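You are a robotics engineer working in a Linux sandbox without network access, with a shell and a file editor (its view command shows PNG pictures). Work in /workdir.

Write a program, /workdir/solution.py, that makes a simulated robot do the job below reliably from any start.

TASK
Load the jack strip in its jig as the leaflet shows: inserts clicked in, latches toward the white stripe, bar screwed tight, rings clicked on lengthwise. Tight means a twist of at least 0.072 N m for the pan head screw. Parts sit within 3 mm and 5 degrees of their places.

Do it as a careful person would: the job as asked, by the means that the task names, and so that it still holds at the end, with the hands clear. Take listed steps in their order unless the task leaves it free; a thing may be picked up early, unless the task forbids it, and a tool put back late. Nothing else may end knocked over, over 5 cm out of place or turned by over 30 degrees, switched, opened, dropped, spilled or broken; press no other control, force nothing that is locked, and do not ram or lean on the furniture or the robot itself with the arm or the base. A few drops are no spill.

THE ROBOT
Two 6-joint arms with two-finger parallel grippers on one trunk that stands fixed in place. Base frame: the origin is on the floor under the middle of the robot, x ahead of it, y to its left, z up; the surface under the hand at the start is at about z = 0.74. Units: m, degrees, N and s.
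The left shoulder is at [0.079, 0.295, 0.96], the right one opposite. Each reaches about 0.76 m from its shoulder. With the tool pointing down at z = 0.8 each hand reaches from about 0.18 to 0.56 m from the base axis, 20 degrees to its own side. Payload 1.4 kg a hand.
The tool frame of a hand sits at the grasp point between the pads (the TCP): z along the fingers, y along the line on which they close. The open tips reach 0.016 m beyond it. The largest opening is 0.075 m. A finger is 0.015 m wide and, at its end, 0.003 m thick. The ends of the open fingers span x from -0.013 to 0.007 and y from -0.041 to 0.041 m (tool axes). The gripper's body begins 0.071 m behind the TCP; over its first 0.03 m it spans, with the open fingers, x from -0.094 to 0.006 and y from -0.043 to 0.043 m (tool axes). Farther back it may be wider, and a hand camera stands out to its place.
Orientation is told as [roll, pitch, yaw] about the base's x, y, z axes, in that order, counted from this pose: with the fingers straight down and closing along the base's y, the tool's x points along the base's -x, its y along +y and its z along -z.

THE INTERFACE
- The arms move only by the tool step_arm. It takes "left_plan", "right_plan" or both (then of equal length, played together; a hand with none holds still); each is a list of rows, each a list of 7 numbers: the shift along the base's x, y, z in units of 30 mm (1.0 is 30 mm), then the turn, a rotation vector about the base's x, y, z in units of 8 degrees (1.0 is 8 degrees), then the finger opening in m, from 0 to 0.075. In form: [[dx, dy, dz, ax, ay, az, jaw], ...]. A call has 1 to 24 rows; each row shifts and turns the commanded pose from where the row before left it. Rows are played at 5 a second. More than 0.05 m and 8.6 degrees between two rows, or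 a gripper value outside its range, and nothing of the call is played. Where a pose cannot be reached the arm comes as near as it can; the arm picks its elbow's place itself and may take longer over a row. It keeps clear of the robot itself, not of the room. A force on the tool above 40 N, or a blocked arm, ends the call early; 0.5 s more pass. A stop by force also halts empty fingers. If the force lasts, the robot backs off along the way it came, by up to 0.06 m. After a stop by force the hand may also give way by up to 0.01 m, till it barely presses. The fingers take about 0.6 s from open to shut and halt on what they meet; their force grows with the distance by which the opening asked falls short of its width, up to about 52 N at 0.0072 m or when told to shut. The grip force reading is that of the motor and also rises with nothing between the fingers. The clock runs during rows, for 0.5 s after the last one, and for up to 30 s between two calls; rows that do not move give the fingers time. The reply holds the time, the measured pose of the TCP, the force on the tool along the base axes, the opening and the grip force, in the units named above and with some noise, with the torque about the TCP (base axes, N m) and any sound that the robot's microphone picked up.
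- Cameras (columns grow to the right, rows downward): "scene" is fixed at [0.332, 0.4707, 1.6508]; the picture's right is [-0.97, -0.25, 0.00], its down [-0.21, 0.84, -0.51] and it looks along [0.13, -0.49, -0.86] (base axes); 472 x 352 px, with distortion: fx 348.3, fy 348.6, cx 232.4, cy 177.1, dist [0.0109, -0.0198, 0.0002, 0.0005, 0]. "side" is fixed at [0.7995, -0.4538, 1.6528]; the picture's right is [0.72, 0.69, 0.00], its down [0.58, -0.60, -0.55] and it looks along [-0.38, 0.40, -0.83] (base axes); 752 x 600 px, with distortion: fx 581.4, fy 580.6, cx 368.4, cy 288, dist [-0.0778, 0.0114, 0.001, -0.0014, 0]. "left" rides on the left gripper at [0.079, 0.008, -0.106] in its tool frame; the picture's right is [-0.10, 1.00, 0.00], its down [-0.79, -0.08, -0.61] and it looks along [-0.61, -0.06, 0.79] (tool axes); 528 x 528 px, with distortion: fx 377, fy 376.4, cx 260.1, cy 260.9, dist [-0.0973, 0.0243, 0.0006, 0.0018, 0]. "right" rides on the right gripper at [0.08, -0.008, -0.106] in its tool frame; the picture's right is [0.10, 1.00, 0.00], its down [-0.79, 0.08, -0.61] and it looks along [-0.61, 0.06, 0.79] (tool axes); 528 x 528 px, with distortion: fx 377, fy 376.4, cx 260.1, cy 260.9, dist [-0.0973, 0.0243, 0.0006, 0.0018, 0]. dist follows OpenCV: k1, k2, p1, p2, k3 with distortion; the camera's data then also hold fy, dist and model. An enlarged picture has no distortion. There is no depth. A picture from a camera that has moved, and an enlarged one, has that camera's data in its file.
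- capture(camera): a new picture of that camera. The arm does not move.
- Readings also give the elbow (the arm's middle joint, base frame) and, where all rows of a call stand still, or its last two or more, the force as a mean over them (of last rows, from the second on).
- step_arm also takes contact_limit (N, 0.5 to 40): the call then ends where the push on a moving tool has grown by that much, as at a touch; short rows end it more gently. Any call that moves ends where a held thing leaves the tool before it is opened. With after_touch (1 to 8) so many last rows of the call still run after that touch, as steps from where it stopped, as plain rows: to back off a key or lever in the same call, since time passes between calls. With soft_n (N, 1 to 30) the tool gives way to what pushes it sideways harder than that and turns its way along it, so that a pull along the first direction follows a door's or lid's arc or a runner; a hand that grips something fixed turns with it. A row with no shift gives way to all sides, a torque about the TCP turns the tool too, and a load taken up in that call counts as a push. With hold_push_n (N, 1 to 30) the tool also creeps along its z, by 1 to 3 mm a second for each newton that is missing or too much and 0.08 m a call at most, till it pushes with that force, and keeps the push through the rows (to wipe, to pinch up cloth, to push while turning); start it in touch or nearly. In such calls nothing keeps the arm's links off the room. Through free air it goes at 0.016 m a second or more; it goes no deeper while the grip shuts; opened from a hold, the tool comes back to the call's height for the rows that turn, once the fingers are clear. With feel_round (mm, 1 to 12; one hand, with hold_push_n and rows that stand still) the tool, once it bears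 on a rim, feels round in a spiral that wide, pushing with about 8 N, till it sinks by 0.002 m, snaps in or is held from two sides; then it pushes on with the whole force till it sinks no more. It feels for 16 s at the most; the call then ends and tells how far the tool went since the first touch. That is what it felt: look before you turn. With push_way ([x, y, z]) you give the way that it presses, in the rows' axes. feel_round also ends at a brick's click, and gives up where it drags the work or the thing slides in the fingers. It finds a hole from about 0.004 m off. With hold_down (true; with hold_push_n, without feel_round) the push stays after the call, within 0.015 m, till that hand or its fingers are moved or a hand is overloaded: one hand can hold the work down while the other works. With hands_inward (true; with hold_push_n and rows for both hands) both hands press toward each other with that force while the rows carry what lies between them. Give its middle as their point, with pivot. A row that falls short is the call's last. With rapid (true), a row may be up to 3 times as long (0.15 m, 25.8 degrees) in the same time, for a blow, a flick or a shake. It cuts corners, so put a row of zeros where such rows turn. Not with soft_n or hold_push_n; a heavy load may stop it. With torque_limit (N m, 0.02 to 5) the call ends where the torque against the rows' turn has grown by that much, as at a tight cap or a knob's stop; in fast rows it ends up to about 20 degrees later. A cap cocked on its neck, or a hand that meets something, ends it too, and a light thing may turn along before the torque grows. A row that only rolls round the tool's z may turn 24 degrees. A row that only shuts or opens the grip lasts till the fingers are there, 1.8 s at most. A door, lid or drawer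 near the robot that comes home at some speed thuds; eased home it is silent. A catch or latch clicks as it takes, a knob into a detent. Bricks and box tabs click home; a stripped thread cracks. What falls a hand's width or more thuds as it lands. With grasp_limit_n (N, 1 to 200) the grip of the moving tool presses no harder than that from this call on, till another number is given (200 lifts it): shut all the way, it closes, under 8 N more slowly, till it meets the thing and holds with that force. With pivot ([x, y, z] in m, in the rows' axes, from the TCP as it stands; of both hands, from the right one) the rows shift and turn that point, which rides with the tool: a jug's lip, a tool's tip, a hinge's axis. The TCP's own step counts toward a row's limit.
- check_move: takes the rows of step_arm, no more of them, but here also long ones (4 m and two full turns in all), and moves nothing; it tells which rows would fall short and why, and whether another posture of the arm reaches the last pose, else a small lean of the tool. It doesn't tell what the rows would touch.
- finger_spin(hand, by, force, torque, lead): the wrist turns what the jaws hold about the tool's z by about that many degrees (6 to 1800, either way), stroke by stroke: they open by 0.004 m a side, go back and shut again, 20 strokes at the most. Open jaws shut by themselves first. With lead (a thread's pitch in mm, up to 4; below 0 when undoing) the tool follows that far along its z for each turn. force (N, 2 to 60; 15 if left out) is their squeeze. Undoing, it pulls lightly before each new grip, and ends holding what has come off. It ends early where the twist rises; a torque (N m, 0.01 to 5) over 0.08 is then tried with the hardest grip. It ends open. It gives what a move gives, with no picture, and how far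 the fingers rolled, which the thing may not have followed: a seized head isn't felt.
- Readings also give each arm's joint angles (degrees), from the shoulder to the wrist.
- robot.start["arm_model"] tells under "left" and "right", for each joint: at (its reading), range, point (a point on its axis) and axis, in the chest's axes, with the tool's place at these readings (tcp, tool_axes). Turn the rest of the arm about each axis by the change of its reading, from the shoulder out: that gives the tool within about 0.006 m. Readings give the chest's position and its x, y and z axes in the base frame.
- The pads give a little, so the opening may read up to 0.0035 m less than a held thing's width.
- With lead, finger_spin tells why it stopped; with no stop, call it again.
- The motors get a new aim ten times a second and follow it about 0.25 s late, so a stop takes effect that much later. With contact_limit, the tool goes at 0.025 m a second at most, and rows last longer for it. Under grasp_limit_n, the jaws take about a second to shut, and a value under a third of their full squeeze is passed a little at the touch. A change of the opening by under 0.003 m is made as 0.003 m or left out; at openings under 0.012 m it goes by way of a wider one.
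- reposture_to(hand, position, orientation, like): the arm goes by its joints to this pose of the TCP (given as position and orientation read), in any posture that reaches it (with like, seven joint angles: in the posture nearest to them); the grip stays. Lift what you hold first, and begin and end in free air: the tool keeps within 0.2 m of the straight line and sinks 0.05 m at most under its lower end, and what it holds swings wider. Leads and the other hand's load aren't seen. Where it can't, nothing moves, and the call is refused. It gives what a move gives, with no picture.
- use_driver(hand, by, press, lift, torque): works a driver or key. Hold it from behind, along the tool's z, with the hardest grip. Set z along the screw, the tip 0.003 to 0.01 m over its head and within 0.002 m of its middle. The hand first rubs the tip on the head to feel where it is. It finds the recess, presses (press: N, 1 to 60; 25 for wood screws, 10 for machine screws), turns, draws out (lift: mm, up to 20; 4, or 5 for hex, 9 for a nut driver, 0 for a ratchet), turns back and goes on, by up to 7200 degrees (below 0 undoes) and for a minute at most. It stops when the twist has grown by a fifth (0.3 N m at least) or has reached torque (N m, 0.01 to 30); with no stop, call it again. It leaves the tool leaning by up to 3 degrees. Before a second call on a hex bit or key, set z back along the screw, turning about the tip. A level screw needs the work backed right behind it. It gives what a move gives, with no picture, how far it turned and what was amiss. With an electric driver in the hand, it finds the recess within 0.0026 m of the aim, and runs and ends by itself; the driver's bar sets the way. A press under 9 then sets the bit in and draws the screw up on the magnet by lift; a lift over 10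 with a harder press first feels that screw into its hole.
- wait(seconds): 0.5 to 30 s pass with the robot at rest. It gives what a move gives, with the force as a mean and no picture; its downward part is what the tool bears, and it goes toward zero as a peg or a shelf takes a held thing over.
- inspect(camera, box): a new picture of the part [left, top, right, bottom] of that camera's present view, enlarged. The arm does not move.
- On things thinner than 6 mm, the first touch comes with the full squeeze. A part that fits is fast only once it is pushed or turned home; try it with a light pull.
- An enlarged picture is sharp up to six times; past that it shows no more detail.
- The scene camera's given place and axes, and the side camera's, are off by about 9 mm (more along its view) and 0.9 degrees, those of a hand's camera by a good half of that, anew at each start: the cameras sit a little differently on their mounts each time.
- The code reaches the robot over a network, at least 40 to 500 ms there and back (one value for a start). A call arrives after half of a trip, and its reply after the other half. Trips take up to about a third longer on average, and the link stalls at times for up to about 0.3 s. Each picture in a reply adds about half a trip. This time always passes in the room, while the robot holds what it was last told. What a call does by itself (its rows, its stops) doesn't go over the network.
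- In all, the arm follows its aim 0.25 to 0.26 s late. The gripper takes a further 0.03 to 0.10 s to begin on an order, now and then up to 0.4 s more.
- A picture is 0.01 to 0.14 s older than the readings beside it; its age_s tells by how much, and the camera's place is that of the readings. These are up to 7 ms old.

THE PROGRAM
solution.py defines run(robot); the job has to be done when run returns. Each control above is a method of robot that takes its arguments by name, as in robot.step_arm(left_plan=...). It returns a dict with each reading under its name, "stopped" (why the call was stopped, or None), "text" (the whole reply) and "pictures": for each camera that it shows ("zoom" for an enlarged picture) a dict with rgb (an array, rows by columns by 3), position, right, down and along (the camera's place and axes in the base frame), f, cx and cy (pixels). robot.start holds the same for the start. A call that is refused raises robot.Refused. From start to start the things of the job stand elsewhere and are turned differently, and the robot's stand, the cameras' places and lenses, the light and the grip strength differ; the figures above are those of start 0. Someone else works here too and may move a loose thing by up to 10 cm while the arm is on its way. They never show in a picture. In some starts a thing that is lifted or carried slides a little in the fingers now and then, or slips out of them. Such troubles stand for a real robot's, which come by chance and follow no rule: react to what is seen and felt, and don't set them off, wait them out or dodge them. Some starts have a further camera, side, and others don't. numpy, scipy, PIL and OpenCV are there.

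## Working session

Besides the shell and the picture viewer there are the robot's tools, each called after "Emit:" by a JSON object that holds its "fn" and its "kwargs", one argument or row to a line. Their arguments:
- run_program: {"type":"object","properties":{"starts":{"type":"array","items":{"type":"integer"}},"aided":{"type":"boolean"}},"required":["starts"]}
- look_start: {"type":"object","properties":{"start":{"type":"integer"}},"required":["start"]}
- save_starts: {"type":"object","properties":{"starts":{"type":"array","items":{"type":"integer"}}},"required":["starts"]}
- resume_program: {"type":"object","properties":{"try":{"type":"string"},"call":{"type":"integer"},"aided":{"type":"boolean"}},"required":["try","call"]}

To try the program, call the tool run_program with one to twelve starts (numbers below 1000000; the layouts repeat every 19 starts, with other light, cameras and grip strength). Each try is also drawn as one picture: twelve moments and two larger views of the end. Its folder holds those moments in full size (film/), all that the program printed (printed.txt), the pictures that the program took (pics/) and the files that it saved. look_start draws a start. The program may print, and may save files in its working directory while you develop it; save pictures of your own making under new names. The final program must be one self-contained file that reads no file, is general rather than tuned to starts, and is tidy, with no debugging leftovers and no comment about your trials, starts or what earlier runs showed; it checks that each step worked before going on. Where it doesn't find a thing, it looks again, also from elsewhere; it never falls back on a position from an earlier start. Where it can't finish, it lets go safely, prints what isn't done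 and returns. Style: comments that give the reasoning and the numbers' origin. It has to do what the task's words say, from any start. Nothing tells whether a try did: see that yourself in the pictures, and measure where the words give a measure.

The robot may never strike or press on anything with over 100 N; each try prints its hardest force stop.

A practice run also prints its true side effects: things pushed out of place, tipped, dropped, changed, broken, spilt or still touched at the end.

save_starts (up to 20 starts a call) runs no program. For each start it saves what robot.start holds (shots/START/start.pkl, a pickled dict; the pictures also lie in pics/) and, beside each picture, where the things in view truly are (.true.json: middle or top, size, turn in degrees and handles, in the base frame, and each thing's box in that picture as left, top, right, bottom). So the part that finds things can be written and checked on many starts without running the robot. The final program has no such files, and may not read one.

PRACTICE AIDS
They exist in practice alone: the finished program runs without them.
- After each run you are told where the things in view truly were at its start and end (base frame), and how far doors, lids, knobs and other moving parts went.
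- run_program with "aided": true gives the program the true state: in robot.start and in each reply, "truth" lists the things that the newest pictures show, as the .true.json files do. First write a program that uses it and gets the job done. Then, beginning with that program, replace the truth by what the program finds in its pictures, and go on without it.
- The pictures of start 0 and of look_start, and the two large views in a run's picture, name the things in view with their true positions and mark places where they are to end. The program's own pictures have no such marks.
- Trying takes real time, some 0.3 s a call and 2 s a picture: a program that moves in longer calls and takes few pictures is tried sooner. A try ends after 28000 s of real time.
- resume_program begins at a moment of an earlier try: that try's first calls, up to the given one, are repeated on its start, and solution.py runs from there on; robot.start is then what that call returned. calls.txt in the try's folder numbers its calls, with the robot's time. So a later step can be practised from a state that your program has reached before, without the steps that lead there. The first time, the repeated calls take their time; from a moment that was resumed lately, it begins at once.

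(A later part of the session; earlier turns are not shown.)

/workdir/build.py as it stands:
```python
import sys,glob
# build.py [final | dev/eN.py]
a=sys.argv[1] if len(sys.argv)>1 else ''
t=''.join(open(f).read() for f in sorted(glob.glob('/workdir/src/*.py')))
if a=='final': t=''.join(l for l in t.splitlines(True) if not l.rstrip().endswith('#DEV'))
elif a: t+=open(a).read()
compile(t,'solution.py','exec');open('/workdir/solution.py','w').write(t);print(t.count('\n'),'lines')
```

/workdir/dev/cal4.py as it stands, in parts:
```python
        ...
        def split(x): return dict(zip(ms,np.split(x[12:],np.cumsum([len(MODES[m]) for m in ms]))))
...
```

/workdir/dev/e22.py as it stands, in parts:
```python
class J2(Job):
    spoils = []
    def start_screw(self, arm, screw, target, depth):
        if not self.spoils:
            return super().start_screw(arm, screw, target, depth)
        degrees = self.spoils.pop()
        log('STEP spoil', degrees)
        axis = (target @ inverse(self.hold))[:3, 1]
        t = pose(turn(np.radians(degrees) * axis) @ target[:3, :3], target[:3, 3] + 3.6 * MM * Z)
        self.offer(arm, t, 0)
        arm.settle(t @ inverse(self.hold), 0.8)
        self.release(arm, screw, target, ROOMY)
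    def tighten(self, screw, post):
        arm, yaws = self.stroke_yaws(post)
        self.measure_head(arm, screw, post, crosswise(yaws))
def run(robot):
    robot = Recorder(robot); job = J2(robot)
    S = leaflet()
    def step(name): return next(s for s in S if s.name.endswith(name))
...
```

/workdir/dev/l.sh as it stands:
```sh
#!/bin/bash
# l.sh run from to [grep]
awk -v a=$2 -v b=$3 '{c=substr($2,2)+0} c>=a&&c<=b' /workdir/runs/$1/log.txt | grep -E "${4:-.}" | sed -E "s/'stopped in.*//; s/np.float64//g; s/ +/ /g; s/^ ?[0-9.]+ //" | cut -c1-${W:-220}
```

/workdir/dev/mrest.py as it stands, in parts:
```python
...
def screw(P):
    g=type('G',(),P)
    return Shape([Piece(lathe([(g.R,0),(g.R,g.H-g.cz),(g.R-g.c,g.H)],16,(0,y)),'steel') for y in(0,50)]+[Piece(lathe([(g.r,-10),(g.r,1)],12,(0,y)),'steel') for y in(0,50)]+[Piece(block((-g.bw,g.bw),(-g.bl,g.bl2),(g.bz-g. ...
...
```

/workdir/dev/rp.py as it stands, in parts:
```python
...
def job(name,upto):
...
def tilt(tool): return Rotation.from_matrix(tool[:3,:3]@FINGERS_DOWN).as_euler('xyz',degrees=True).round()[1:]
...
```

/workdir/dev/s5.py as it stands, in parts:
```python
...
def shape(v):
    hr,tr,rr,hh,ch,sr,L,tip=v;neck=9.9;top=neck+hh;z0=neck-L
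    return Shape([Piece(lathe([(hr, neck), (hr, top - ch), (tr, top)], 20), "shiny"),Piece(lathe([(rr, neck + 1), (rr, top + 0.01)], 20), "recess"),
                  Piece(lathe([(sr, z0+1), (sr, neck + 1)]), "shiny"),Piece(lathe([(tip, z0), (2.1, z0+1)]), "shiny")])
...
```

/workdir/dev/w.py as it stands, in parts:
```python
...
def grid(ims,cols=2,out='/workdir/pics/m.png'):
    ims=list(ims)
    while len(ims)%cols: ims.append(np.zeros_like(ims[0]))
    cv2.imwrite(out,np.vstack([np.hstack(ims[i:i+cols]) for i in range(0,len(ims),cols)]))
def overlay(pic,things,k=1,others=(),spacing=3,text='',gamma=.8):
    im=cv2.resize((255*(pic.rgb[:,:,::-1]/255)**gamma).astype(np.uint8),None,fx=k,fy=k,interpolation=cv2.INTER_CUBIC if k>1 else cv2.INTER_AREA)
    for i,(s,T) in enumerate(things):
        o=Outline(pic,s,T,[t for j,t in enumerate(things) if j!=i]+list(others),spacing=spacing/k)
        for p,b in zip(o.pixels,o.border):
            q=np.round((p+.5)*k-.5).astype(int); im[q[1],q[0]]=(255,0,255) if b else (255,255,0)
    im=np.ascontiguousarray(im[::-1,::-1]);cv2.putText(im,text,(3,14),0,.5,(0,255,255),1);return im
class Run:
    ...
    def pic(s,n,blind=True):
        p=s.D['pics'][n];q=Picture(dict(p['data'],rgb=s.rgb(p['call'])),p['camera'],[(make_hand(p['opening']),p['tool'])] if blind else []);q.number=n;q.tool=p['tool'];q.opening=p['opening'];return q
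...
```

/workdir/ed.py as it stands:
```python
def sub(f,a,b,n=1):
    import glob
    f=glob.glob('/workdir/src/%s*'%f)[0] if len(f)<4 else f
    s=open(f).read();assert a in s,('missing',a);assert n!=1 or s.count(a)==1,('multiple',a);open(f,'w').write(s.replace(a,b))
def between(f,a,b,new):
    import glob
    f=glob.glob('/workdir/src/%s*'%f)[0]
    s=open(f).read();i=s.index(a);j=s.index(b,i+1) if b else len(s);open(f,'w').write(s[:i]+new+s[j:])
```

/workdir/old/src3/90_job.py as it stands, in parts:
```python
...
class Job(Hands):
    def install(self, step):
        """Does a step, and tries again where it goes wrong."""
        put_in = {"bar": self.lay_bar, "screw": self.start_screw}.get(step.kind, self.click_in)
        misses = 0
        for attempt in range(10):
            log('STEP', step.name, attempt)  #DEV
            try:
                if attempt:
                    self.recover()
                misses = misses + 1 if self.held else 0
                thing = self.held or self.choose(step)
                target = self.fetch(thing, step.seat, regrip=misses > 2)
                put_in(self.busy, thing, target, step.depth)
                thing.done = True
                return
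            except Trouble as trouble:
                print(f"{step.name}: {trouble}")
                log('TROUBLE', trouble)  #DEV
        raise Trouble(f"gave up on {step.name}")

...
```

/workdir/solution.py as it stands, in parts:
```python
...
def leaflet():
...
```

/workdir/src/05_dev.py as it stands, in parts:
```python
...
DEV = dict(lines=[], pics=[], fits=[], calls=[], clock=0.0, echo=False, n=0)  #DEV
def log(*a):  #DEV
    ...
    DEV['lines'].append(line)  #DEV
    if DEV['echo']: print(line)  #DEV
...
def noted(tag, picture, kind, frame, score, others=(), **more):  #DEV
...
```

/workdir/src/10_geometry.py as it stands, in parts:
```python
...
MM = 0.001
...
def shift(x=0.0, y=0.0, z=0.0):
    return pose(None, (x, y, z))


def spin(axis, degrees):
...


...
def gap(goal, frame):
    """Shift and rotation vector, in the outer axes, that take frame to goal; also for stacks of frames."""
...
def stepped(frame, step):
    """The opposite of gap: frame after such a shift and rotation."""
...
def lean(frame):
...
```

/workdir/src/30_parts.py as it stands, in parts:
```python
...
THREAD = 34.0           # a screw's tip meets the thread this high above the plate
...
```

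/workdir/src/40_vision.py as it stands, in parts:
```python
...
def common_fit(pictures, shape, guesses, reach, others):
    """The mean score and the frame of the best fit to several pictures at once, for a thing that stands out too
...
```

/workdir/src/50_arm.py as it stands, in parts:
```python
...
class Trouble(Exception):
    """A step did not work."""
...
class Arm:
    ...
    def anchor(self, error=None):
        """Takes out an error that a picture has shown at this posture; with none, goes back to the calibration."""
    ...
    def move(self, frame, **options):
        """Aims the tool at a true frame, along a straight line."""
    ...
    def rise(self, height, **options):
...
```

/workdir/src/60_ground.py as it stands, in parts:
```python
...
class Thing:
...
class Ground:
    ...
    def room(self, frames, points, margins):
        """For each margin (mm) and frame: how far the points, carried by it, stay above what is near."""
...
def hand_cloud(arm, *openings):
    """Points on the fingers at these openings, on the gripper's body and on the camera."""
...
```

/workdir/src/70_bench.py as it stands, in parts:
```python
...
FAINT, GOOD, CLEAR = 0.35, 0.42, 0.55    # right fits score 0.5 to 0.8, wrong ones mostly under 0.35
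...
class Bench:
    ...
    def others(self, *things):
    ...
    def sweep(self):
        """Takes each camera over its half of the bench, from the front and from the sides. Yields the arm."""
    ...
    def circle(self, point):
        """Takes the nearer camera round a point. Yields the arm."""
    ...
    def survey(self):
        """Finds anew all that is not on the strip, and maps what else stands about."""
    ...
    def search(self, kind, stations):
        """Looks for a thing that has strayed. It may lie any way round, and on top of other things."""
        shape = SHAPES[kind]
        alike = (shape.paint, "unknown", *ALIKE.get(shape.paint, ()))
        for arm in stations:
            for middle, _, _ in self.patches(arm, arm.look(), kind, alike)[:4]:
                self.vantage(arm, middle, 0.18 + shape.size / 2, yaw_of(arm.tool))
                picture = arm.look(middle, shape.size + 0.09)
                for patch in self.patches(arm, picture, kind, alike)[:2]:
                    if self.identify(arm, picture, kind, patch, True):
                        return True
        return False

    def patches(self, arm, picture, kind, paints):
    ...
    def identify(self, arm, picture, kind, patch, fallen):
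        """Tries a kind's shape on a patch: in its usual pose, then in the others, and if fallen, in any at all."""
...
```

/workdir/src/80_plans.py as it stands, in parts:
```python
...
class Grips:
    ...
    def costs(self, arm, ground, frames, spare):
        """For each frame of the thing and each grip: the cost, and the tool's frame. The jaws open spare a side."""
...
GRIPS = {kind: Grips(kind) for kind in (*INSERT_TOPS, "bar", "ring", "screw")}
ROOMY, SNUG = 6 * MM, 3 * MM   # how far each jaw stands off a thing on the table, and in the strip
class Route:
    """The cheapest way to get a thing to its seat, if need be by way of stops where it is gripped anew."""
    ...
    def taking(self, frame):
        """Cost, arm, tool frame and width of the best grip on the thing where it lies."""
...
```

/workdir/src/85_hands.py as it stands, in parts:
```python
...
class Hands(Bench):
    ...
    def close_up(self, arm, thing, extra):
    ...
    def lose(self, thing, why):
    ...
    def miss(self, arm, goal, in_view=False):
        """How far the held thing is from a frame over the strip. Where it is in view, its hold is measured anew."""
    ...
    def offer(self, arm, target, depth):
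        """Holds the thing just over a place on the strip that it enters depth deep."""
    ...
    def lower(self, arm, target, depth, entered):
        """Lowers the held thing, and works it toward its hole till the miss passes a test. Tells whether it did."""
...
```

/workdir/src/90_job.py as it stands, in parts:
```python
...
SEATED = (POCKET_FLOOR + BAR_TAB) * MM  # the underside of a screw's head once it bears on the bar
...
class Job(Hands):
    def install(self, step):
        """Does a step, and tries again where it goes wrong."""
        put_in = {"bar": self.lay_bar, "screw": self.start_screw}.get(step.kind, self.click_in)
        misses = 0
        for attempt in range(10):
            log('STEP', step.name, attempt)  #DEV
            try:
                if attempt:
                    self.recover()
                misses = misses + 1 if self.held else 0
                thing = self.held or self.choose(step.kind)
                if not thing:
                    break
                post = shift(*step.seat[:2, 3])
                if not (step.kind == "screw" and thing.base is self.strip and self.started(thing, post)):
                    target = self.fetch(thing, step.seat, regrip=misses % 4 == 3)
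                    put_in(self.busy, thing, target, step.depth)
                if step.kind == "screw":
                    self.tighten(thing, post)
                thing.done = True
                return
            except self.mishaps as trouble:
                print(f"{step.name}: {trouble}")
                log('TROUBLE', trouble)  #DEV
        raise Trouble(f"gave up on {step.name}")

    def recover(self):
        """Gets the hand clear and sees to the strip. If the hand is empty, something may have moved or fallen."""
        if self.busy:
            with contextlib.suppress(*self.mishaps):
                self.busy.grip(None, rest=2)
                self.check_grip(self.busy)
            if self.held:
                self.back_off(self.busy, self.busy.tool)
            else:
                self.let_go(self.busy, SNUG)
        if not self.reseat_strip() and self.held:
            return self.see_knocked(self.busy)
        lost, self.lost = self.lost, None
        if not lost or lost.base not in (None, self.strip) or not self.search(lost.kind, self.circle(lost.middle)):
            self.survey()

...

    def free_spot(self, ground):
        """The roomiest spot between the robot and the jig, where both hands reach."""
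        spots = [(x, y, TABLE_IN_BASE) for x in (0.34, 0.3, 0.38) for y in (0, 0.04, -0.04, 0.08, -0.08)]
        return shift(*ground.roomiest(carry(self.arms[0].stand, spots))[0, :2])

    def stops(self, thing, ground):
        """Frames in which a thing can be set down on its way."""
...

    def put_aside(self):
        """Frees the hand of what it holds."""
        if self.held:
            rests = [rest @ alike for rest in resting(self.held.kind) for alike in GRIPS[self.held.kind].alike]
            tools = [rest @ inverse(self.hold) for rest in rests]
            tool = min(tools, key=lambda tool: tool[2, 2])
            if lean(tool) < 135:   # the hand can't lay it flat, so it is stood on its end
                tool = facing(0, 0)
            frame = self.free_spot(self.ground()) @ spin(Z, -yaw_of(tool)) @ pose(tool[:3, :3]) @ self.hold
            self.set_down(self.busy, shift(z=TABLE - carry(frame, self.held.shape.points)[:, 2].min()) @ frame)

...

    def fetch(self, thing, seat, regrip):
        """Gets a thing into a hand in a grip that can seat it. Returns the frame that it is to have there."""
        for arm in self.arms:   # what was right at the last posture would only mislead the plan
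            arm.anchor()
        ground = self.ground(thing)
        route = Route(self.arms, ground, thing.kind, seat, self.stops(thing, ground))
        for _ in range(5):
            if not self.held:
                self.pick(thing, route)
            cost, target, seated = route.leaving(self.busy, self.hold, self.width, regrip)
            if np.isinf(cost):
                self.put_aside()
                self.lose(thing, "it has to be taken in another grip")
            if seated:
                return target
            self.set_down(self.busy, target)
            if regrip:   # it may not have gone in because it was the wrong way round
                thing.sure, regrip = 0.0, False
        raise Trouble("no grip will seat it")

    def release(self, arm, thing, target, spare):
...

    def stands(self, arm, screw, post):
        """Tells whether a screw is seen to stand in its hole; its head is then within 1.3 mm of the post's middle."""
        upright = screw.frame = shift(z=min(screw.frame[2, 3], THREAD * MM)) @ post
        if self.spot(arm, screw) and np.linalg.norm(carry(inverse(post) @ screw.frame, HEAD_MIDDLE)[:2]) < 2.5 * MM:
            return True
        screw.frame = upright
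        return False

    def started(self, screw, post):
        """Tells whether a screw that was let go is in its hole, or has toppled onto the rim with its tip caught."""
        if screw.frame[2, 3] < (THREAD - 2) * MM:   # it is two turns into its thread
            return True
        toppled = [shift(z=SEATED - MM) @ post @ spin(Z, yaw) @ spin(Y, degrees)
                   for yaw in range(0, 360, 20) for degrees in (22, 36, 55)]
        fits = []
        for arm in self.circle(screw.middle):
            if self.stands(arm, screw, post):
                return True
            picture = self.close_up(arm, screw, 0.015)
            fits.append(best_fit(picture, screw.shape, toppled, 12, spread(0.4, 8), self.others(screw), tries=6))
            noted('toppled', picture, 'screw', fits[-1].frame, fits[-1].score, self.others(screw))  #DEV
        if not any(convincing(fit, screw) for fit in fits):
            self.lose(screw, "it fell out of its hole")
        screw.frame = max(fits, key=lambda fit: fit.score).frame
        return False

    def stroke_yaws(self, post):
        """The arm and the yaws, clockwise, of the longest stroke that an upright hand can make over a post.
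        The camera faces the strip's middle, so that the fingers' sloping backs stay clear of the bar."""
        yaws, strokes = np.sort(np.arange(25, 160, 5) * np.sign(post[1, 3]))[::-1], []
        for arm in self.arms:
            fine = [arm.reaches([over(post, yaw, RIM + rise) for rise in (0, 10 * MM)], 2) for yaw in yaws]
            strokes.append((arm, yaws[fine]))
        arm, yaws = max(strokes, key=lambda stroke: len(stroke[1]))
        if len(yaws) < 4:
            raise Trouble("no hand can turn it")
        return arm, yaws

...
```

```bash
cd /workdir/dev && W=175 ./l.sh 029_start65 266 294 | grep -v miss; W=175 ./l.sh 029_start59 370 425 'held|over'; W=175 ./l.sh 029_start65 361 374 | grep -v miss
```

```text
c266 mv l 4 [ 0.8 104.5 56.2] lag [ 0.6 -0.3 0.1 -0.2 0.1 -0.2] F [-5.8 2.8 0.1] T [-0.02, -0.03, -0.02] jaw 7.70 45.10 
c266 gripped [ 0.53 -0.43 -0.15 -0.02 -0.13 -0.05]
c267 mv l 5 [ 0.9 104.8 78.2] lag [ 0.7 -0. -3.1 -0. -0. -0. ] F [-0.1 -0.1 -2.8] T [-0.01, -0.01, 0.04] jaw 7.70 46.20 
c268 fit held p157 screw [ 0.1 112. 58.1 32.7 32.9 -88.5] 0.69 [ 0.41 0. 0.06 1.03 1.01 -2.15] [-3.42 0. 21.48]
c268 leaving [(16.107262548272015)]
c268 travel left height 98.75
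c269 mv l 25 [ 1.4 120.1 70. ] lag [ 1.4 0.7 1.2 0.2 -0.1 0.4] F [-0.6 -0.7 1.2] T [0.04, 0.03, 0.01] jaw 7.70 45.50 
c270 mv l 25 [ 1.4 120.1 70. ] lag [ 1.4 0.7 1.2 0.2 -0.1 0.4] F [-1. 0. 1.7] T [0.08, 0.03, 0.01] jaw 7.70 45.70 
c271 fit tie p158 strip [-0.9 -0.9 -2.2 -0.1 0. -0. ] 0.60 [-0.87 -0.9 -2.3 ]
c272 fit held p160 screw [ 0.9 112.8 52.6 -0.7 0.9 -87.1] 0.68 [ 0.16 0.29 -0.25 0.3 0.07 -2.76] [-3.26 0.29 21.22]
c273 mv l 1 [ 1.1 120.8 67.9] lag [0.8 0.8 0.1 0.1 0.3 0.1] F [-1. -0.4 1.8] T [0.09, 0.06, 0.02] jaw 7.70 45.50 
c274 fit tie p161 strip [ 0.3 -0.2 -0.3 0. 0. -0.1] 0.63 [ 0.38 -0.23 -0.21]
c275 fit held p163 screw [ 0.1 112.7 47.9 -0.6 0.4 -88. ] 0.69 [-0.11 -0.01 0.21 0.96 0.03 -1.73] [-3.37 0.28 21.43]
c276 mv l 2 [ 1.3 120.6 61.9] lag [ 1.5 0.4 -0.1 0. 0.2 0.1] F [-2.8 0.3 1.8] T [0.03, 0.06, 0.01] jaw 7.70 45.50 
c277 fit tie p164 strip [-0.1 -0.5 -0. -0. 0. -0. ] 0.63 [-0.08 -0.46 -0.08]
c278 fit held p166 screw [ 0.3 112.7 42.6 -0.9 1.4 -86.5] 0.68 [ 0.26 0.25 -0.57 0.92 -0.49 -3.49] [-3.11 0.53 20.86]
c279 mv l 5 [ 1.6 119.1 56.3] lag [ 1.7 -1.6 3.5 -0.7 0. -0.1] F [-1.5 -0.5 2.2] T [-0.02, 0.05, -0.02] jaw 7.70 45.40 
c280 fit tie p167 strip [-0.4 -0.3 -0.5 0. 0. -0. ] 0.61 [-0.34 -0.26 -0.45]
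c280 over [ 0.7 -1.07 3.22 -0.48 1.31 -0.12]
c281 mv l 3 [ 1.8 119.7 56.5] lag [ 2.3 -2.3 4.7 -1.2 0. -0.2] F [1.9 0.1 4. ] T [0.1, 0.1, 0.02] jaw 7.70 46.40 
c282 fit tie p169 strip [-0.3 0.1 -0.2 0.1 0. -0. ] 0.61 [-0.23 0.07 -0.03]
c282 over [ 0.7 -1.03 3.18 -1.1 1.25 -0.04]
c283 mv l 3 [ 2. 119.8 56.3] lag [ 2.9 -3.2 6. -1.6 -0.1 -0.1] F [ 2.5 -0.2 4.2] T [0.06, 0.12, 0.02] jaw 7.70 45.60 
c284 fit tie p171 strip [-0. -0. -0.2 0.1 0. -0. ] 0.61 [-0.02 -0.05 -0.07]
c284 over [ 0.7 -1.02 3.2 -1.52 1.21 0.02]
c285 mv l 2 [ 1.9 120.4 56. ] lag [ 3.5 -3.7 7.1 -1.8 -0.1 -0.2] F [0.3 0. 6.2] T [0.05, 0.13, 0.02] jaw 7.70 46.00 
c286 fit tie p173 strip [ 0.4 0.7 -0.9 0.1 0. 0.1] 0.61 [ 0.24 0.65 -0.75]
c286 over [ 0.72 -1.01 3.24 -1.82 1.15 -0.01]
c287 mv l 3 [ 3.7 118. 57. ] lag [ 5.5 -5.5 7.4 -2.3 -0.9 -0.2] F [ 3.7 -0.8 4. ] T [0.06, 0.1, 0.05] jaw 20.50 0.00 
c288 mv l 1 [ 3.6 119.8 57.6] lag [ 7.1 -4.2 5.4 -2. -1.3 -0. ] F [-1.5 -0.8 1.5] T [-0.06, 0.0, -0.01] jaw 20.50 0.00 
c289 mv l 3 [ -4.3 124. 73.5] lag [ 0.9 0.5 -2. -0.4 0.3 0.2] F [ 1.1 0.1 -3. ] T [-0.07, -0.04, 0.05] jaw 20.70 0.10 
c290 mv l 0 [ -4.4 123.7 73. ] lag [-0.1 -0.3 -0.5 -0. 0.1 -0. ] F [-0.1 1. -0.8] T [-0.03, -0.02, 0.01] jaw 20.70 0.10 reset 
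c290 travel left height 99.30
c291 mv l 21 [ -0.9 112.7 70.6] lag [-0.9 0.7 1.3 -0.1 0.1 0.1] F [-5.5 1.7 -0.1] T [-0.03, 0.02, -0.01] jaw 14.80 0.00 
c292 mv l 0 [ -1.3 112.8 70.3] lag [-0.4 0.1 -0.3 0. 0. 0. ] F [ 3.1 -0.2 -0.1] T [0.03, -0.02, -0.02] jaw 14.80 0.00 reset 
c293 fit tie p175 strip [-2.3 -1.3 -1.6 0.2 -0. -0.5] 0.51 [-1.24 -1.37 -1.28]
c294 fit spot p177 screw [ -3.2 110.2 32.6 -6.8 -11.5 0. ] 0.22 [ -3.22 -1.8 -1.39 -6.8 -11.51 0.01]
c294 travel left height 90.58
c372 fit held p223 screw [ 3.9 -113.3 56.8 62.7 20. -126.2] 0.35 [-1.06 -0.53 2.53 0.59 3.54 -0.69] [-12.37 -0.53 24.55]
c376 fit held p226 screw [ 0.4 -114.1 51.4 0.2 -0.6 90. ] 0.34 [ 0.02 -0.02 0.23 -0.23 0.89 0.16] [-12.34 -0.55 24.77]
c379 fit held p229 screw [ 0.4 -114. 48.6 2. -0.7 87. ] 0.36 [ 0.06 -0.12 0.43 -1.12 1.19 2.6 ] [-12.29 -0.67 25.2 ]
c382 fit held p232 screw [ 0. -113.6 44.4 1.4 1.3 90.5] 0.36 [-0.92 -0.28 1.11 1.38 -0.57 0.22] [-13.21 -0.95 26.31]
c385 fit held p235 screw [ 0.1 -113.5 45.2 -12.6 2.2 88.6] 0.34 [-1.85 0.94 -0.2 -6.18 -9.33 -3.37] [-15.05 -0.01 26.11]
c388 fit held p238 screw [ 0.6 -109.9 55.3 1.7 -4.3 90.2] 0.34 [ 3.67 -0.23 -3.61 -0.04 4.74 -1.13] [-11.38 -0.24 22.5 ]
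c391 fit held p241 screw [ 0.9 -112.5 55.1 2.6 -2.1 90.5] 0.36 [ 2.83 -0.64 -3.09 1.23 1.78 0.12] [-8.55 -0.87 19.41]
c395 fit held p244 screw [ 0.2 -112.1 43.6 -2.3 -2.9 92.2] 0.36 [ 0.06 0.97 0.19 -1.69 0.29 -4.49] [-8.49 0.1 19.6 ]
c398 fit held p247 screw [ 1.2 -111.6 41.5 0.1 -0.6 94. ] 0.37 [-0.69 0.03 1.03 2.87 -0.38 -3.09] [-9.18 0.12 20.63]
c401 fit held p250 screw [ 1.1 -111.4 43.6 1.7 -0.5 91.5] 0.36 [ 1.37 -0.46 -1.47 1.98 0.7 -0.86] [-7.81 -0.33 19.16]
c404 fit held p253 screw [ 1. -112.1 43.7 0.1 0.7 91.4] 0.38 [-0.13 0.01 -0.32 0.61 -1.41 -1.06] [-7.94 -0.32 18.84]
c407 fit held p256 screw [ 0.5 -111.5 42.1 0.8 -0.7 92.7] 0.37 [-0.67 0.19 1.34 1.6 0.9 -2.3 ] [-8.61 -0.13 20.19]
c409 over [-0.39 3.28 6.87 2.31 0.18 -0.09]
c419 over [-0.34 0.3 3.92 0.06 -0.13 -0.09]
c421 over [-0.12 1. 4.06 0.53 0.09 -0.22]
c423 over [ 0.23 1.51 4.1 1. 0.21 -0.28]
c425 over [0.22 1.56 4.13 1.25 0.26 0.1 ]
c361 fit held p211 screw [ 0.6 113. 43.3 0.3 0.4 104.7] 0.53 [-0.07 -0.01 0.18 -0.09 0.12 0.76] [ 3.65 -0.64 21.66]
c362 mv l 1 [ 1.9 118.3 63.7] lag [0. 0.2 1.3 0.1 0.2 0.2] F [-1.7 1. 1.2] T [0.03, 0.05, 0.02] jaw 7.70 43.50 
c363 fit tie p212 strip [-0.3 -0.5 -0.1 0. -0. -0. ] 0.55 [-0.24 -0.53 -0.06]
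c364 fit held p214 screw [ 0.7 112.7 42.9 0.3 0.5 104.9] 0.53 [ 0.01 0.01 0. -0.12 0.01 0.53] [ 3.66 -0.62 21.66]
c365 mv l 5 [ 2. 118.9 56.2] lag [-0.1 0.2 3.3 0. 0.3 0.2] F [-7.1 1.9 4.6] T [0.08, -0.02, 0.03] jaw 7.70 44.40 
c366 fit tie p215 strip [ 1.3 0.7 -0.2 -0.2 0. 0.4] 0.55 [ 0.53 0.85 -0.69]
c366 over [-0.06 -0.48 1.89 -0.05 0.53 0.07]
c367 mv l 2 [ 1.3 117.6 56.8] lag [-0.4 -0.7 4.7 -0.1 0.3 0.2] F [4.4 0.2 7.2] T [0.15, -0.02, 0.02] jaw 7.70 43.70 
c368 fit tie p217 strip [-0.2 -0.4 -0. -0.1 0. -0. ] 0.58 [-0.17 -0.35 -0.17]
c368 over [-0.04 -0.59 1.83 -0.09 0.5 0.08]
c369 mv l 2 [ 1.4 118.3 56.6] lag [-0.5 -0.9 5.8 -0.7 0.3 0. ] F [1.9 0.3 9. ] T [0.13, 0.05, 0.04] jaw 7.70 43.40 
c370 fit tie p219 strip [-0.3 0.2 -0.3 -0. 0. -0. ] 0.59 [-0.29 0.2 -0.29]
c370 over [-0.07 -0.65 1.93 -0.63 0.46 -0.17]
c371 mv l 2 [ 1.7 118.4 56.5] lag [-0.6 -1.3 6.9 -0.9 0.3 -0.2] F [-3.9 2.2 9.2] T [0.09, -0.07, 0.05] jaw 7.70 43.50 
c372 fit tie p221 strip [-0. 0.3 -0.6 0. 0. 0. ] 0.59 [-0.01 0.24 -0.48]
c372 over [-0.09 -0.69 1.99 -0.97 0.5 -0.25]
c373 mv l 3 [ -2.3 117.8 57.6] lag [-4.6 -1.6 7.5 -0.9 0.9 -0.3] F [ 2.6 0.4 11.3] T [0.06, -0.01, 0.06] jaw 20.50 0.00 
c374 mv l 1 [ -1.6 117.6 58.3] lag [-6. -1.4 5.6 -0.9 1.5 -0.3] F [ 4. -0.5 8.7] T [0.11, 0.01, -0.03] jaw 20.50 0.10 
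```

```bash
cd /workdir && sed -n 21,86p src/60_ground.py; cd dev; W=150 ./l.sh 029_start63 506 1012 'STEP|TROUBLE|take|adopt.* screw \[.* 0\.(4[3-9]|[5-9].) 0\.[3-9]'
```

```text
class Ground:
    """The height of what stands on the bench, in cells of a millimetre."""

    CORNER, CELLS = np.array([-0.35, -0.6]), (650, 1200)

    def __init__(self, things, clutter=None):
        self.heights = np.full(self.CELLS, TABLE, np.float32)
        if clutter is not None:
            self.heights[clutter] += 32 * MM   # as thick as a screwdriver's handle
        pieces = [carry(frame, piece.points) for shape, frame in things for piece in shape.pieces]
        known = np.full(self.CELLS, TABLE, np.float32)
        for corners in sorted(pieces, key=lambda corners: corners[:, 2].max()):
            cv2.fillConvexPoly(known, cv2.convexHull(np.stack(self.cells(corners)[::-1], -1)), corners[:, 2].max())
        self.heights = np.maximum(self.heights, known)
        self.widened = {}

    @classmethod
    def cells(cls, points):
        cells = np.clip(((points[..., :2] - cls.CORNER) / MM).round(), 0, np.array(cls.CELLS) - 1).astype(np.int32)
        return cells[..., 0], cells[..., 1]

    def within(self, margin):
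        """The greatest height within margin millimetres of each cell."""
        if margin not in self.widened:
            disc = cv2.getStructuringElement(cv2.MORPH_ELLIPSE, (2 * margin + 1,) * 2)
            self.widened[margin] = cv2.dilate(self.heights, disc)
        return self.widened[margin]

    def room(self, frames, points, margins):
        """For each margin (mm) and frame: how far the points, carried by it, stay above what is near."""
        rooms = []
        for batch in np.array_split(np.asarray(frames, np.float32), len(frames) // 200 + 1):
            carried = points.astype(np.float32) @ np.swapaxes(batch[:, :3, :3], 1, 2) + batch[:, None, :3, 3]
            cells = self.cells(carried)
            rooms.append([(carried[..., 2] - self.within(margin)[cells]).min(1) for margin in margins])
        return np.hstack(rooms)

    def roomiest(self, spots):
        """Of some spots, those farthest from anything first."""
        free = cv2.distanceTransform((self.heights < TABLE + MM).astype(np.uint8), cv2.DIST_L2, 3)
        return spots[np.argsort(-np.minimum(free[self.cells(spots)], 80), kind="stable")]


def hand_cloud(arm, *openings):
    """Points on the fingers at these openings, on the gripper's body and on the camera."""
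    points = [Shape([Piece(block((-94, 6), (-45, 45), (-101, -50)), "black")]).cloud(12 * MM),
              carry(arm.mount, block((-15, 15), (-15, 15), (-25, 5)) * MM)]
    for opening in openings:
        pieces, half = finger_pieces(opening + 1.5 * MM, "black"), opening / MM / 2
        # Behind its pad a finger has a heel that touches things sooner than its looks suggest.
        pads = [Piece(block(xs, (s * half, s * (half + 3.5)), zs), "black")
                for xs, zs in (((-8, 7), (10.5, PAD)), ((-16, 7), (2, 10.5))) for s in (-1, 1)]
        points += [Shape(pads + pieces[:2]).cloud(2.5 * MM), Shape(pieces[2:]).cloud(7 * MM)]
    points = np.vstack(points)
    return points[np.unique((points / MM).round(), axis=0, return_index=True)[1]]


def yaw_of(tool):
    return heading(tool @ pose(FINGERS_DOWN))


def facing(yaw, tilt):
    """The tool's frame at orientation [0, tilt, yaw]. A tilt below 0 lowers the camera."""
    return spin(Z, yaw) @ spin(Y, tilt) @ pose(FINGERS_DOWN)


c506 TROUBLE it fell out of its hole
c506 STEP the right screw 4
c519 fit adopt p293 screw [ -98.6 -268.9 -25. 79. -4.2 -5.1] 0.45 0.43
c519 take screw inf left 9.00 [101. -0. 174.]
c519 TROUBLE no hand can get a grip on it
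c519 STEP the right screw 5
c583 fit adopt p330 screw [ 95.8 391.5 -18.1 141.4 -42.3 -78.1] 0.44 0.73
c590 fit adopt p333 screw [ 94.2 389.3 -17. -1. -124.2 -3.4] 0.44 0.35
c601 fit adopt p338 screw [ 176.1 -182.1 -25. 48.2 78.3 95.1] 0.61 0.62
c601 take screw 66.83 right 9.00 [ -0. -46. 27.]
c606 TROUBLE it is no longer where it was seen
c606 STEP the right screw 6
c699 fit adopt p391 screw [-103.1 293. -10. -78.6 8.1 -22.3] 0.61 0.91
c699 take screw inf left 9.00 [-102. 7. 159.]
c699 TROUBLE no hand can get a grip on it
c699 STEP the right screw 7
c783 fit adopt p441 screw [ -11.4 -318.7 -16.6 70.2 99.1 -81.2] 0.55 0.59
c783 take screw inf left 9.00 [-58. -60. -35.]
c783 TROUBLE no hand can get a grip on it
c783 STEP the right screw 8
c846 fit adopt p478 screw [ 95.4 391. -18.5 -6.8 -122.6 4.4] 0.45 0.58
c855 fit adopt p482 screw [ 95.9 268.4 -17.9 141.2 -41.7 -76.5] 0.45 0.90
c877 fit adopt p491 screw [ 96.8 274.4 -22.4 -1.5 5.1 109.5] 0.54 0.96
c877 take screw inf left 9.00 [177. -4. -70.]
c877 TROUBLE no hand can get a grip on it
c877 STEP the right screw 9
c956 fit adopt p541 screw [ 2.9 -419.9 -19.1 -69.7 -102. 24.4] 0.45 0.61
c959 fit adopt p542 screw [-20.6 -44. 6.7 89.3 101.2 -7.8] 0.44 0.30
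c1007 fit adopt p562 screw [ 96.6 395.7 -23.8 8.9 12.2 -130.1] 0.50 0.95
c1007 take screw inf left 9.00 [-174. -11. 49.]
c1007 TROUBLE no hand can get a grip on it
```

```bash
cd /workdir && cat > p_.py <<'EOF'
from ed import *
between('90','''    def start_screw(''','''    def stands(''','''    def start_screw(self, arm, screw, target, depth):
        def entered(miss):
            return miss[2] < depth - 2.7 * MM and np.linalg.norm(miss[:2]) < 2 * MM

        self.offer(arm, target, depth)
        sag = gap(arm.aim, arm.tool)
        if self.lower(arm, target, depth, entered):
            arm.rise(-2 * MM, pace=2)
        else:   # the fingers may have met the pocket's rim first; a tip inside the countersink then drops in
            tip = gap(arm.tool @ self.hold, target)
            if tip[2] > depth or np.linalg.norm(tip[:2]) > 1.5 * MM:
                raise Trouble("it missed its hole")
            arm.move(stepped(shift(z=-2 * MM) @ arm.tool, sag), pace=2)   # an arm under load jumps as it lets go
        self.release(arm, screw, target, ROOMY)

''')
between('90','''    def started(''','''    def stroke_yaws(''','''    def started(self, screw, post):
        """Tells whether a screw that was let go is in its hole. If not, it finds how it has toppled on the bar."""
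        if screw.frame[2, 3] < (THREAD - 2) * MM:   # it is two turns into its thread
            return True
        pictures = []
        for arm in self.circle(screw.middle):
            if self.stands(arm, screw, post):
                return True
            pictures.append(self.close_up(arm, screw, 0.015))
        guesses = [shift(z=SEATED + 4 * MM) @ post @ spin(Z, yaw) @ spin(Y, degrees) @ shift(*-screw.shape.middle)
                   for yaw in range(0, 360, 15) for degrees in range(25, 101, 15)]
        score, screw.frame = common_fit(pictures, screw.shape, guesses, (8, 8, 2), self.others(screw))
        noted('toppled', pictures[0], 'screw', screw.frame, score, self.others(screw))  #DEV
        if score < GOOD:
            self.lose(screw, "it fell out of its hole")
        return False

''')
sub('70','''        """Looks for a thing that has strayed. It may lie any way round, and on top of other things."""''',
'''        """Yields what looks like a thing that has strayed. It may lie any way round, and on top of other things."""''')
sub('70','''                    if self.identify(arm, picture, kind, patch, True):
                        return True
        return False
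''','''                    thing = self.identify(arm, picture, kind, patch, True)
                    if thing:
                        yield thing
''')
sub('90','self.recover()','self.recover(step)')
sub('90','def recover(self):','def recover(self, step):')
sub('90','self.choose(step.kind)','self.choose(step)')
between('90','''        if not lost or lost.base''','''    def free_spot(''','''        if not lost or lost.base not in (None, self.strip) or not self.find(step, self.circle(lost.middle)):
            self.survey()

    def choose(self, step):
        """Places are filled from the left, so the leftmost part of a kind has the shortest way."""
        for _ in range(5):
            loose = [thing for thing in self.things if thing.kind == step.kind and not thing.done]
            if loose:
                return max(loose, key=lambda thing: (thing.base is self.strip, thing.frame[1, 3]))
            if not self.find(step, self.sweep()):
                self.survey()
        print(f"no {step.kind} part is to be seen where a hand can take it")

    def find(self, step, stations):
        """Looks for a part that has strayed, passing over what no hand can grip, such as the holders' bolts."""
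        for thing in self.search(step.kind, stations):
            if np.isfinite(self.route(thing, step.seat).taking(thing.frame)[0]):
                return True
            log('passed over')  #DEV
            self.things.remove(thing)
        return False

''')
between('90','''    def fetch(''','''        for _ in range(5):
            if not self.held:''','''    def fetch(self, thing, seat, regrip):
        """Gets a thing into a hand in a grip that can seat it. Returns the frame that it is to have there."""
        route = self.route(thing, seat)
''')
sub('90','''    def put_aside(self):''','''    def route(self, thing, seat):
        for arm in self.arms:   # what was right at the last posture would only mislead the plan
            arm.anchor()
        ground = self.ground(thing)
        return Route(self.arms, ground, thing.kind, seat, self.stops(thing, ground))

    def put_aside(self):''')
EOF
python3 p_.py && rm p_.py && python3 build.py && grep -n "self.search\|self.find(" src/*.py && cd dev && cat > t_.py <<'EOF'
from rp import *
R,J=job('028_start59',12)
for f in R.fits:
    if f['tag']=='adopt' and f['kind']=='screw' and f['pic']>900 and f['score']>.44 and f['share']>.3:
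        t=Thing('screw',f['frame']);g=J.ground(t)
        print((f['frame'][:3,3]*1e3).round(),round(f['score'],2),round(lean(f['frame'])),[[round(GRIPS['screw'].costs(a,g,[f['frame']],s)[0].min(),1) for a in J.arms] for s in (ROOMY,SNUG,2*MM)])
EOF
python3 t_.py | sed 's/np.float64//g'
```

```text
2309 lines
src/90_job.py:70:        if not lost or lost.base not in (None, self.strip) or not self.find(step, self.circle(lost.middle)):
src/90_job.py:79:            if not self.find(step, self.sweep()):
src/90_job.py:85:        for thing in self.search(step.kind, stations):
[-36. -63.  -7.] 0.52 79 [[(inf), (inf)], [(inf), (inf)], [(inf), (inf)]]
[ 96. 281. -19.] 0.44 124 [[(inf), (inf)], [(inf), (inf)], [(inf), (inf)]]
[-36. -66.  -6.] 0.58 79 [[(inf), (inf)], [(inf), (inf)], [(inf), (inf)]]
[-36. -63.  -7.] 0.5 79 [[(inf), (inf)], [(inf), (inf)], [(inf), (inf)]]
[ 94. 270. -19.] 0.45 123 [[(inf), (inf)], [(inf), (inf)], [(inf), (inf)]]
[ 95. 391. -19.] 0.45 122 [[(inf), (inf)], [(inf), (inf)], [(inf), (inf)]]
[ 95. 269. -18.] 0.46 124 [[(inf), (inf)], [(inf), (inf)], [(inf), (inf)]]
[-19. 113.  11.] 0.45 96 [[(inf), (inf)], [(inf), (inf)], [(inf), (inf)]]
[-36. -66.  -6.] 0.57 79 [[(inf), (inf)], [(inf), (inf)], [(inf), (inf)]]
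[  90. -437.  -25.] 0.54 46 [[(inf), (2.2)], [(inf), (2.2)], [(inf), (2.2)]]
```

```bash
cd /workdir/dev && cat > t_.py <<'EOF'
from rp import *
R,J=job('028_start59',12)
F=[f for f in R.fits if f['tag']=='adopt' and f['kind']=='screw' and f['pic']>900 and f['score']>.5 and abs(f['frame'][0,3]+.036)<.003]
f=F[1];t=Thing('screw',f['frame']);g=J.ground(t);print(f['frame'].round(3))
G=GRIPS['screw'];arm=J.arms[1]
tools=(f['frame']@G.alike@G.frames[:,None]).reshape(-1,4,4)
l=np.degrees(np.arccos(np.clip(-tools[:,2,2],-1,1)));ok=(l<62)&(abs(tools[:,2,1])<.35);tools=tools[ok]
for sp in (6,3,1.5):
    r=g.room(tools,hand_cloud(arm,.008,.009+2*sp*MM),[0])[0];print(sp,r.max(),tilt(tools[r.argmax()]))
grid([overlay(R.pic(f['pic']),[(t.shape,f['frame'])],0.8,[],spacing=3) for f in F[:2]],2)
EOF
python3 t_.py
```

```text
[[ 0.85 -0.1   0.52 -0.04]
 [ 0.53  0.16 -0.83 -0.07]
 [-0.    0.98  0.19 -0.01]
 [ 0.    0.    0.    1.  ]]
6 -0.0043725977 [ 11. 122.]
3 -0.0044435766 [-11. -58.]
1.5 -0.0043543014 [ 16. 121.]
```

View /workdir/pics/m.png

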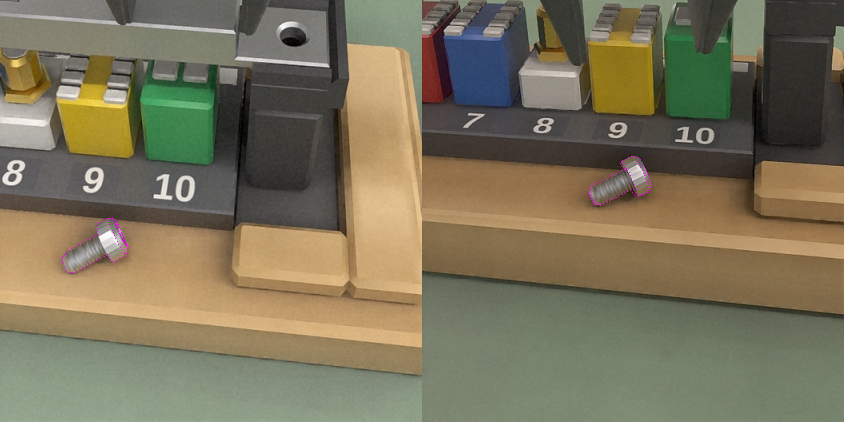

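```bash
cd /workdir/dev && cat > t_.py <<'EOF'
from rp import *
R,J=job('029_start63',11)
S=leaflet();step=S[12]
for tip,l,y in (((-5,-106,40),75,-85),((-2,-101,40),83,-79),((-3,-108,41),74,-100),((1,-111,37),55,-117),((0,-111,36.5),25,-100),((0,-113,36),42,91),((2,-112,37),55,180),((-2,-112,37),55,0)):
    t=Thing('screw',shift(*np.multiply(tip,MM))@spin(Z,y)@spin(Y,l));t.base=J.strip;J.things.append(t)
    c,a,tool,w=J.route(t,step.seat).taking(t.frame);print(tip,l,y,round(c,1),a.side,tilt(tool));J.things.remove(t)
EOF
python3 t_.py; rm t_.py; cd ..; cp -r src old/src9; python3 build.py final; python3 - <<'EOF'
import ast,builtins,re
s=open('/workdir/solution.py').read();t=ast.parse(s)
print(max(map(len,s.split('\n'))), 'DEV' in s, re.findall(r'\b(?:log|noted|trace|numbered)\(',s))
d=set(dir(builtins))
for n in ast.walk(t):
    if isinstance(n,(ast.FunctionDef,ast.ClassDef)): d.add(n.name)
    elif isinstance(n,ast.Name) and isinstance(n.ctx,ast.Store): d.add(n.id)
    elif isinstance(n,ast.arg): d.add(n.arg)
    elif isinstance(n,ast.alias): d.add(n.asname or n.name)
    elif isinstance(n,ast.ExceptHandler) and n.name: d.add(n.name)
print({n.id for n in ast.walk(t) if isinstance(n,ast.Name)}-d)
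print([n.name for n in ast.walk(t) if isinstance(n,ast.FunctionDef) and len(re.findall(r'\b'+n.name+r'\b',s))<2])
EOF
grep -n "def common_fit" -B3 -A28 solution.py; sed -n '/^class Job/,/def free_spot/p' solution.py
```

```text
(-5, -106, 40) 75 -85 22.0 right [ 60. -85.]
(-2, -101, 40) 83 -79 42.1 right [-48. 101.]
(-3, -108, 41) 74 -100 18.2 right [-34.  80.]
(1, -111, 37) 55 -117 13.0 right [-15.  63.]
(0, -111, 36.5) 25 -100 1.7 right [-15.  80.]
(0, -113, 36) 42 91 31.0 right [ -7. -89.]
(2, -112, 37) 55 180 26.4 right [-19. -13.]
(-2, -112, 37) 55 0 60.1 right [-6.  7.]
2226 lines
120 False ['log(']
set()
['__iter__']
599-    return max(fits, key=lambda fit: fit.score)
600-
601-
602:def common_fit(pictures, shape, guesses, reach, others):
603-    """The mean score and the frame of the best fit to several pictures at once, for a thing that stands out too
604-    little in any one of them. The guesses may be reach (x, y, z) millimetres off."""
605-    moves, slid, fits = np.array(list(itertools.product(*(range(-mm, mm + 1) for mm in reach)))) * MM, [], []
606-    for guess in guesses:
607-        middle, scores = carry(guess, shape.middle), np.ones(len(moves))
608-        for picture in pictures:
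609-            outline = Outline(picture, shape, guess, spacing=8.0)
610-            if outline.border.any():
611-                pixels = picture.pixels(middle + moves) - picture.pixels(middle)
612-                scores *= outline.matches(picture, pixels, picture.span(middle, MM / 2))
613-        slid.append((scores.max(), shift(*moves[scores.argmax()]) @ guess))
614-    for _, frame in sorted(slid, key=lambda pair: -pair[0])[:16]:
615-        scores = []
616-        for mm, picture in itertools.product((1, 0.6, 0.3), pictures):
617-            fit = Fit(picture, shape, frame, spread(mm, 6 * mm), others, (8, 4))
618-            frame, scores = fit.frame, scores + [fit.score]
619-        fits.append((np.mean(scores[-len(pictures):]), frame))
620-    return max(fits, key=lambda pair: pair[0])
621-
622-
623-# ---------------------------------------------------------------------------
624-# Finding things by their colours
625-# ---------------------------------------------------------------------------
626-
627-# Range of hue in degrees and least saturation of each paint once the light is evened out.
628-HUES = {"red": (-15, 14, 0.45), "orange": (17, 29, 0.55), "wood": (30, 41, 0.35), "yellow": (43, 66, 0.55),
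629-        "green": (122, 150, 0.4), "blue": (200, 240, 0.4)}
630-# What else can pass for a paint.
class Job(Hands):
    def install(self, step):
        """Does a step, and tries again where it goes wrong."""
        put_in = {"bar": self.lay_bar, "screw": self.start_screw}.get(step.kind, self.click_in)
        misses = 0
        for attempt in range(10):
            try:
                if attempt:
                    self.recover(step)
                misses = misses + 1 if self.held else 0
                thing = self.held or self.choose(step)
                if not thing:
                    break
                post = shift(*step.seat[:2, 3])
                if not (step.kind == "screw" and thing.base is self.strip and self.started(thing, post)):
                    target = self.fetch(thing, step.seat, regrip=misses % 4 == 3)
                    put_in(self.busy, thing, target, step.depth)
                if step.kind == "screw":
                    self.tighten(thing, post)
                thing.done = True
                return
            except self.mishaps as trouble:
                print(f"{step.name}: {trouble}")
        raise Trouble(f"gave up on {step.name}")

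    def recover(self, step):
        """Gets the hand clear and sees to the strip. If the hand is empty, something may have moved or fallen."""
        if self.busy:
            with contextlib.suppress(*self.mishaps):
                self.busy.grip(None, rest=2)
                self.check_grip(self.busy)
            if self.held:
                self.back_off(self.busy, self.busy.tool)
            else:
                self.let_go(self.busy, SNUG)
        if not self.reseat_strip() and self.held:
            return self.see_knocked(self.busy)
        lost, self.lost = self.lost, None
        if not lost or lost.base not in (None, self.strip) or not self.find(step, self.circle(lost.middle)):
            self.survey()

    def choose(self, step):
        """Places are filled from the left, so the leftmost part of a kind has the shortest way."""
        for _ in range(5):
            loose = [thing for thing in self.things if thing.kind == step.kind and not thing.done]
            if loose:
                return max(loose, key=lambda thing: (thing.base is self.strip, thing.frame[1, 3]))
            if not self.find(step, self.sweep()):
                self.survey()
        print(f"no {step.kind} part is to be seen where a hand can take it")

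    def find(self, step, stations):
        """Looks for a part that has strayed, passing over what no hand can grip, such as the holders' bolts."""
        for thing in self.search(step.kind, stations):
            if np.isfinite(self.route(thing, step.seat).taking(thing.frame)[0]):
                return True
            self.things.remove(thing)
        return False

    def free_spot(self, ground):
```

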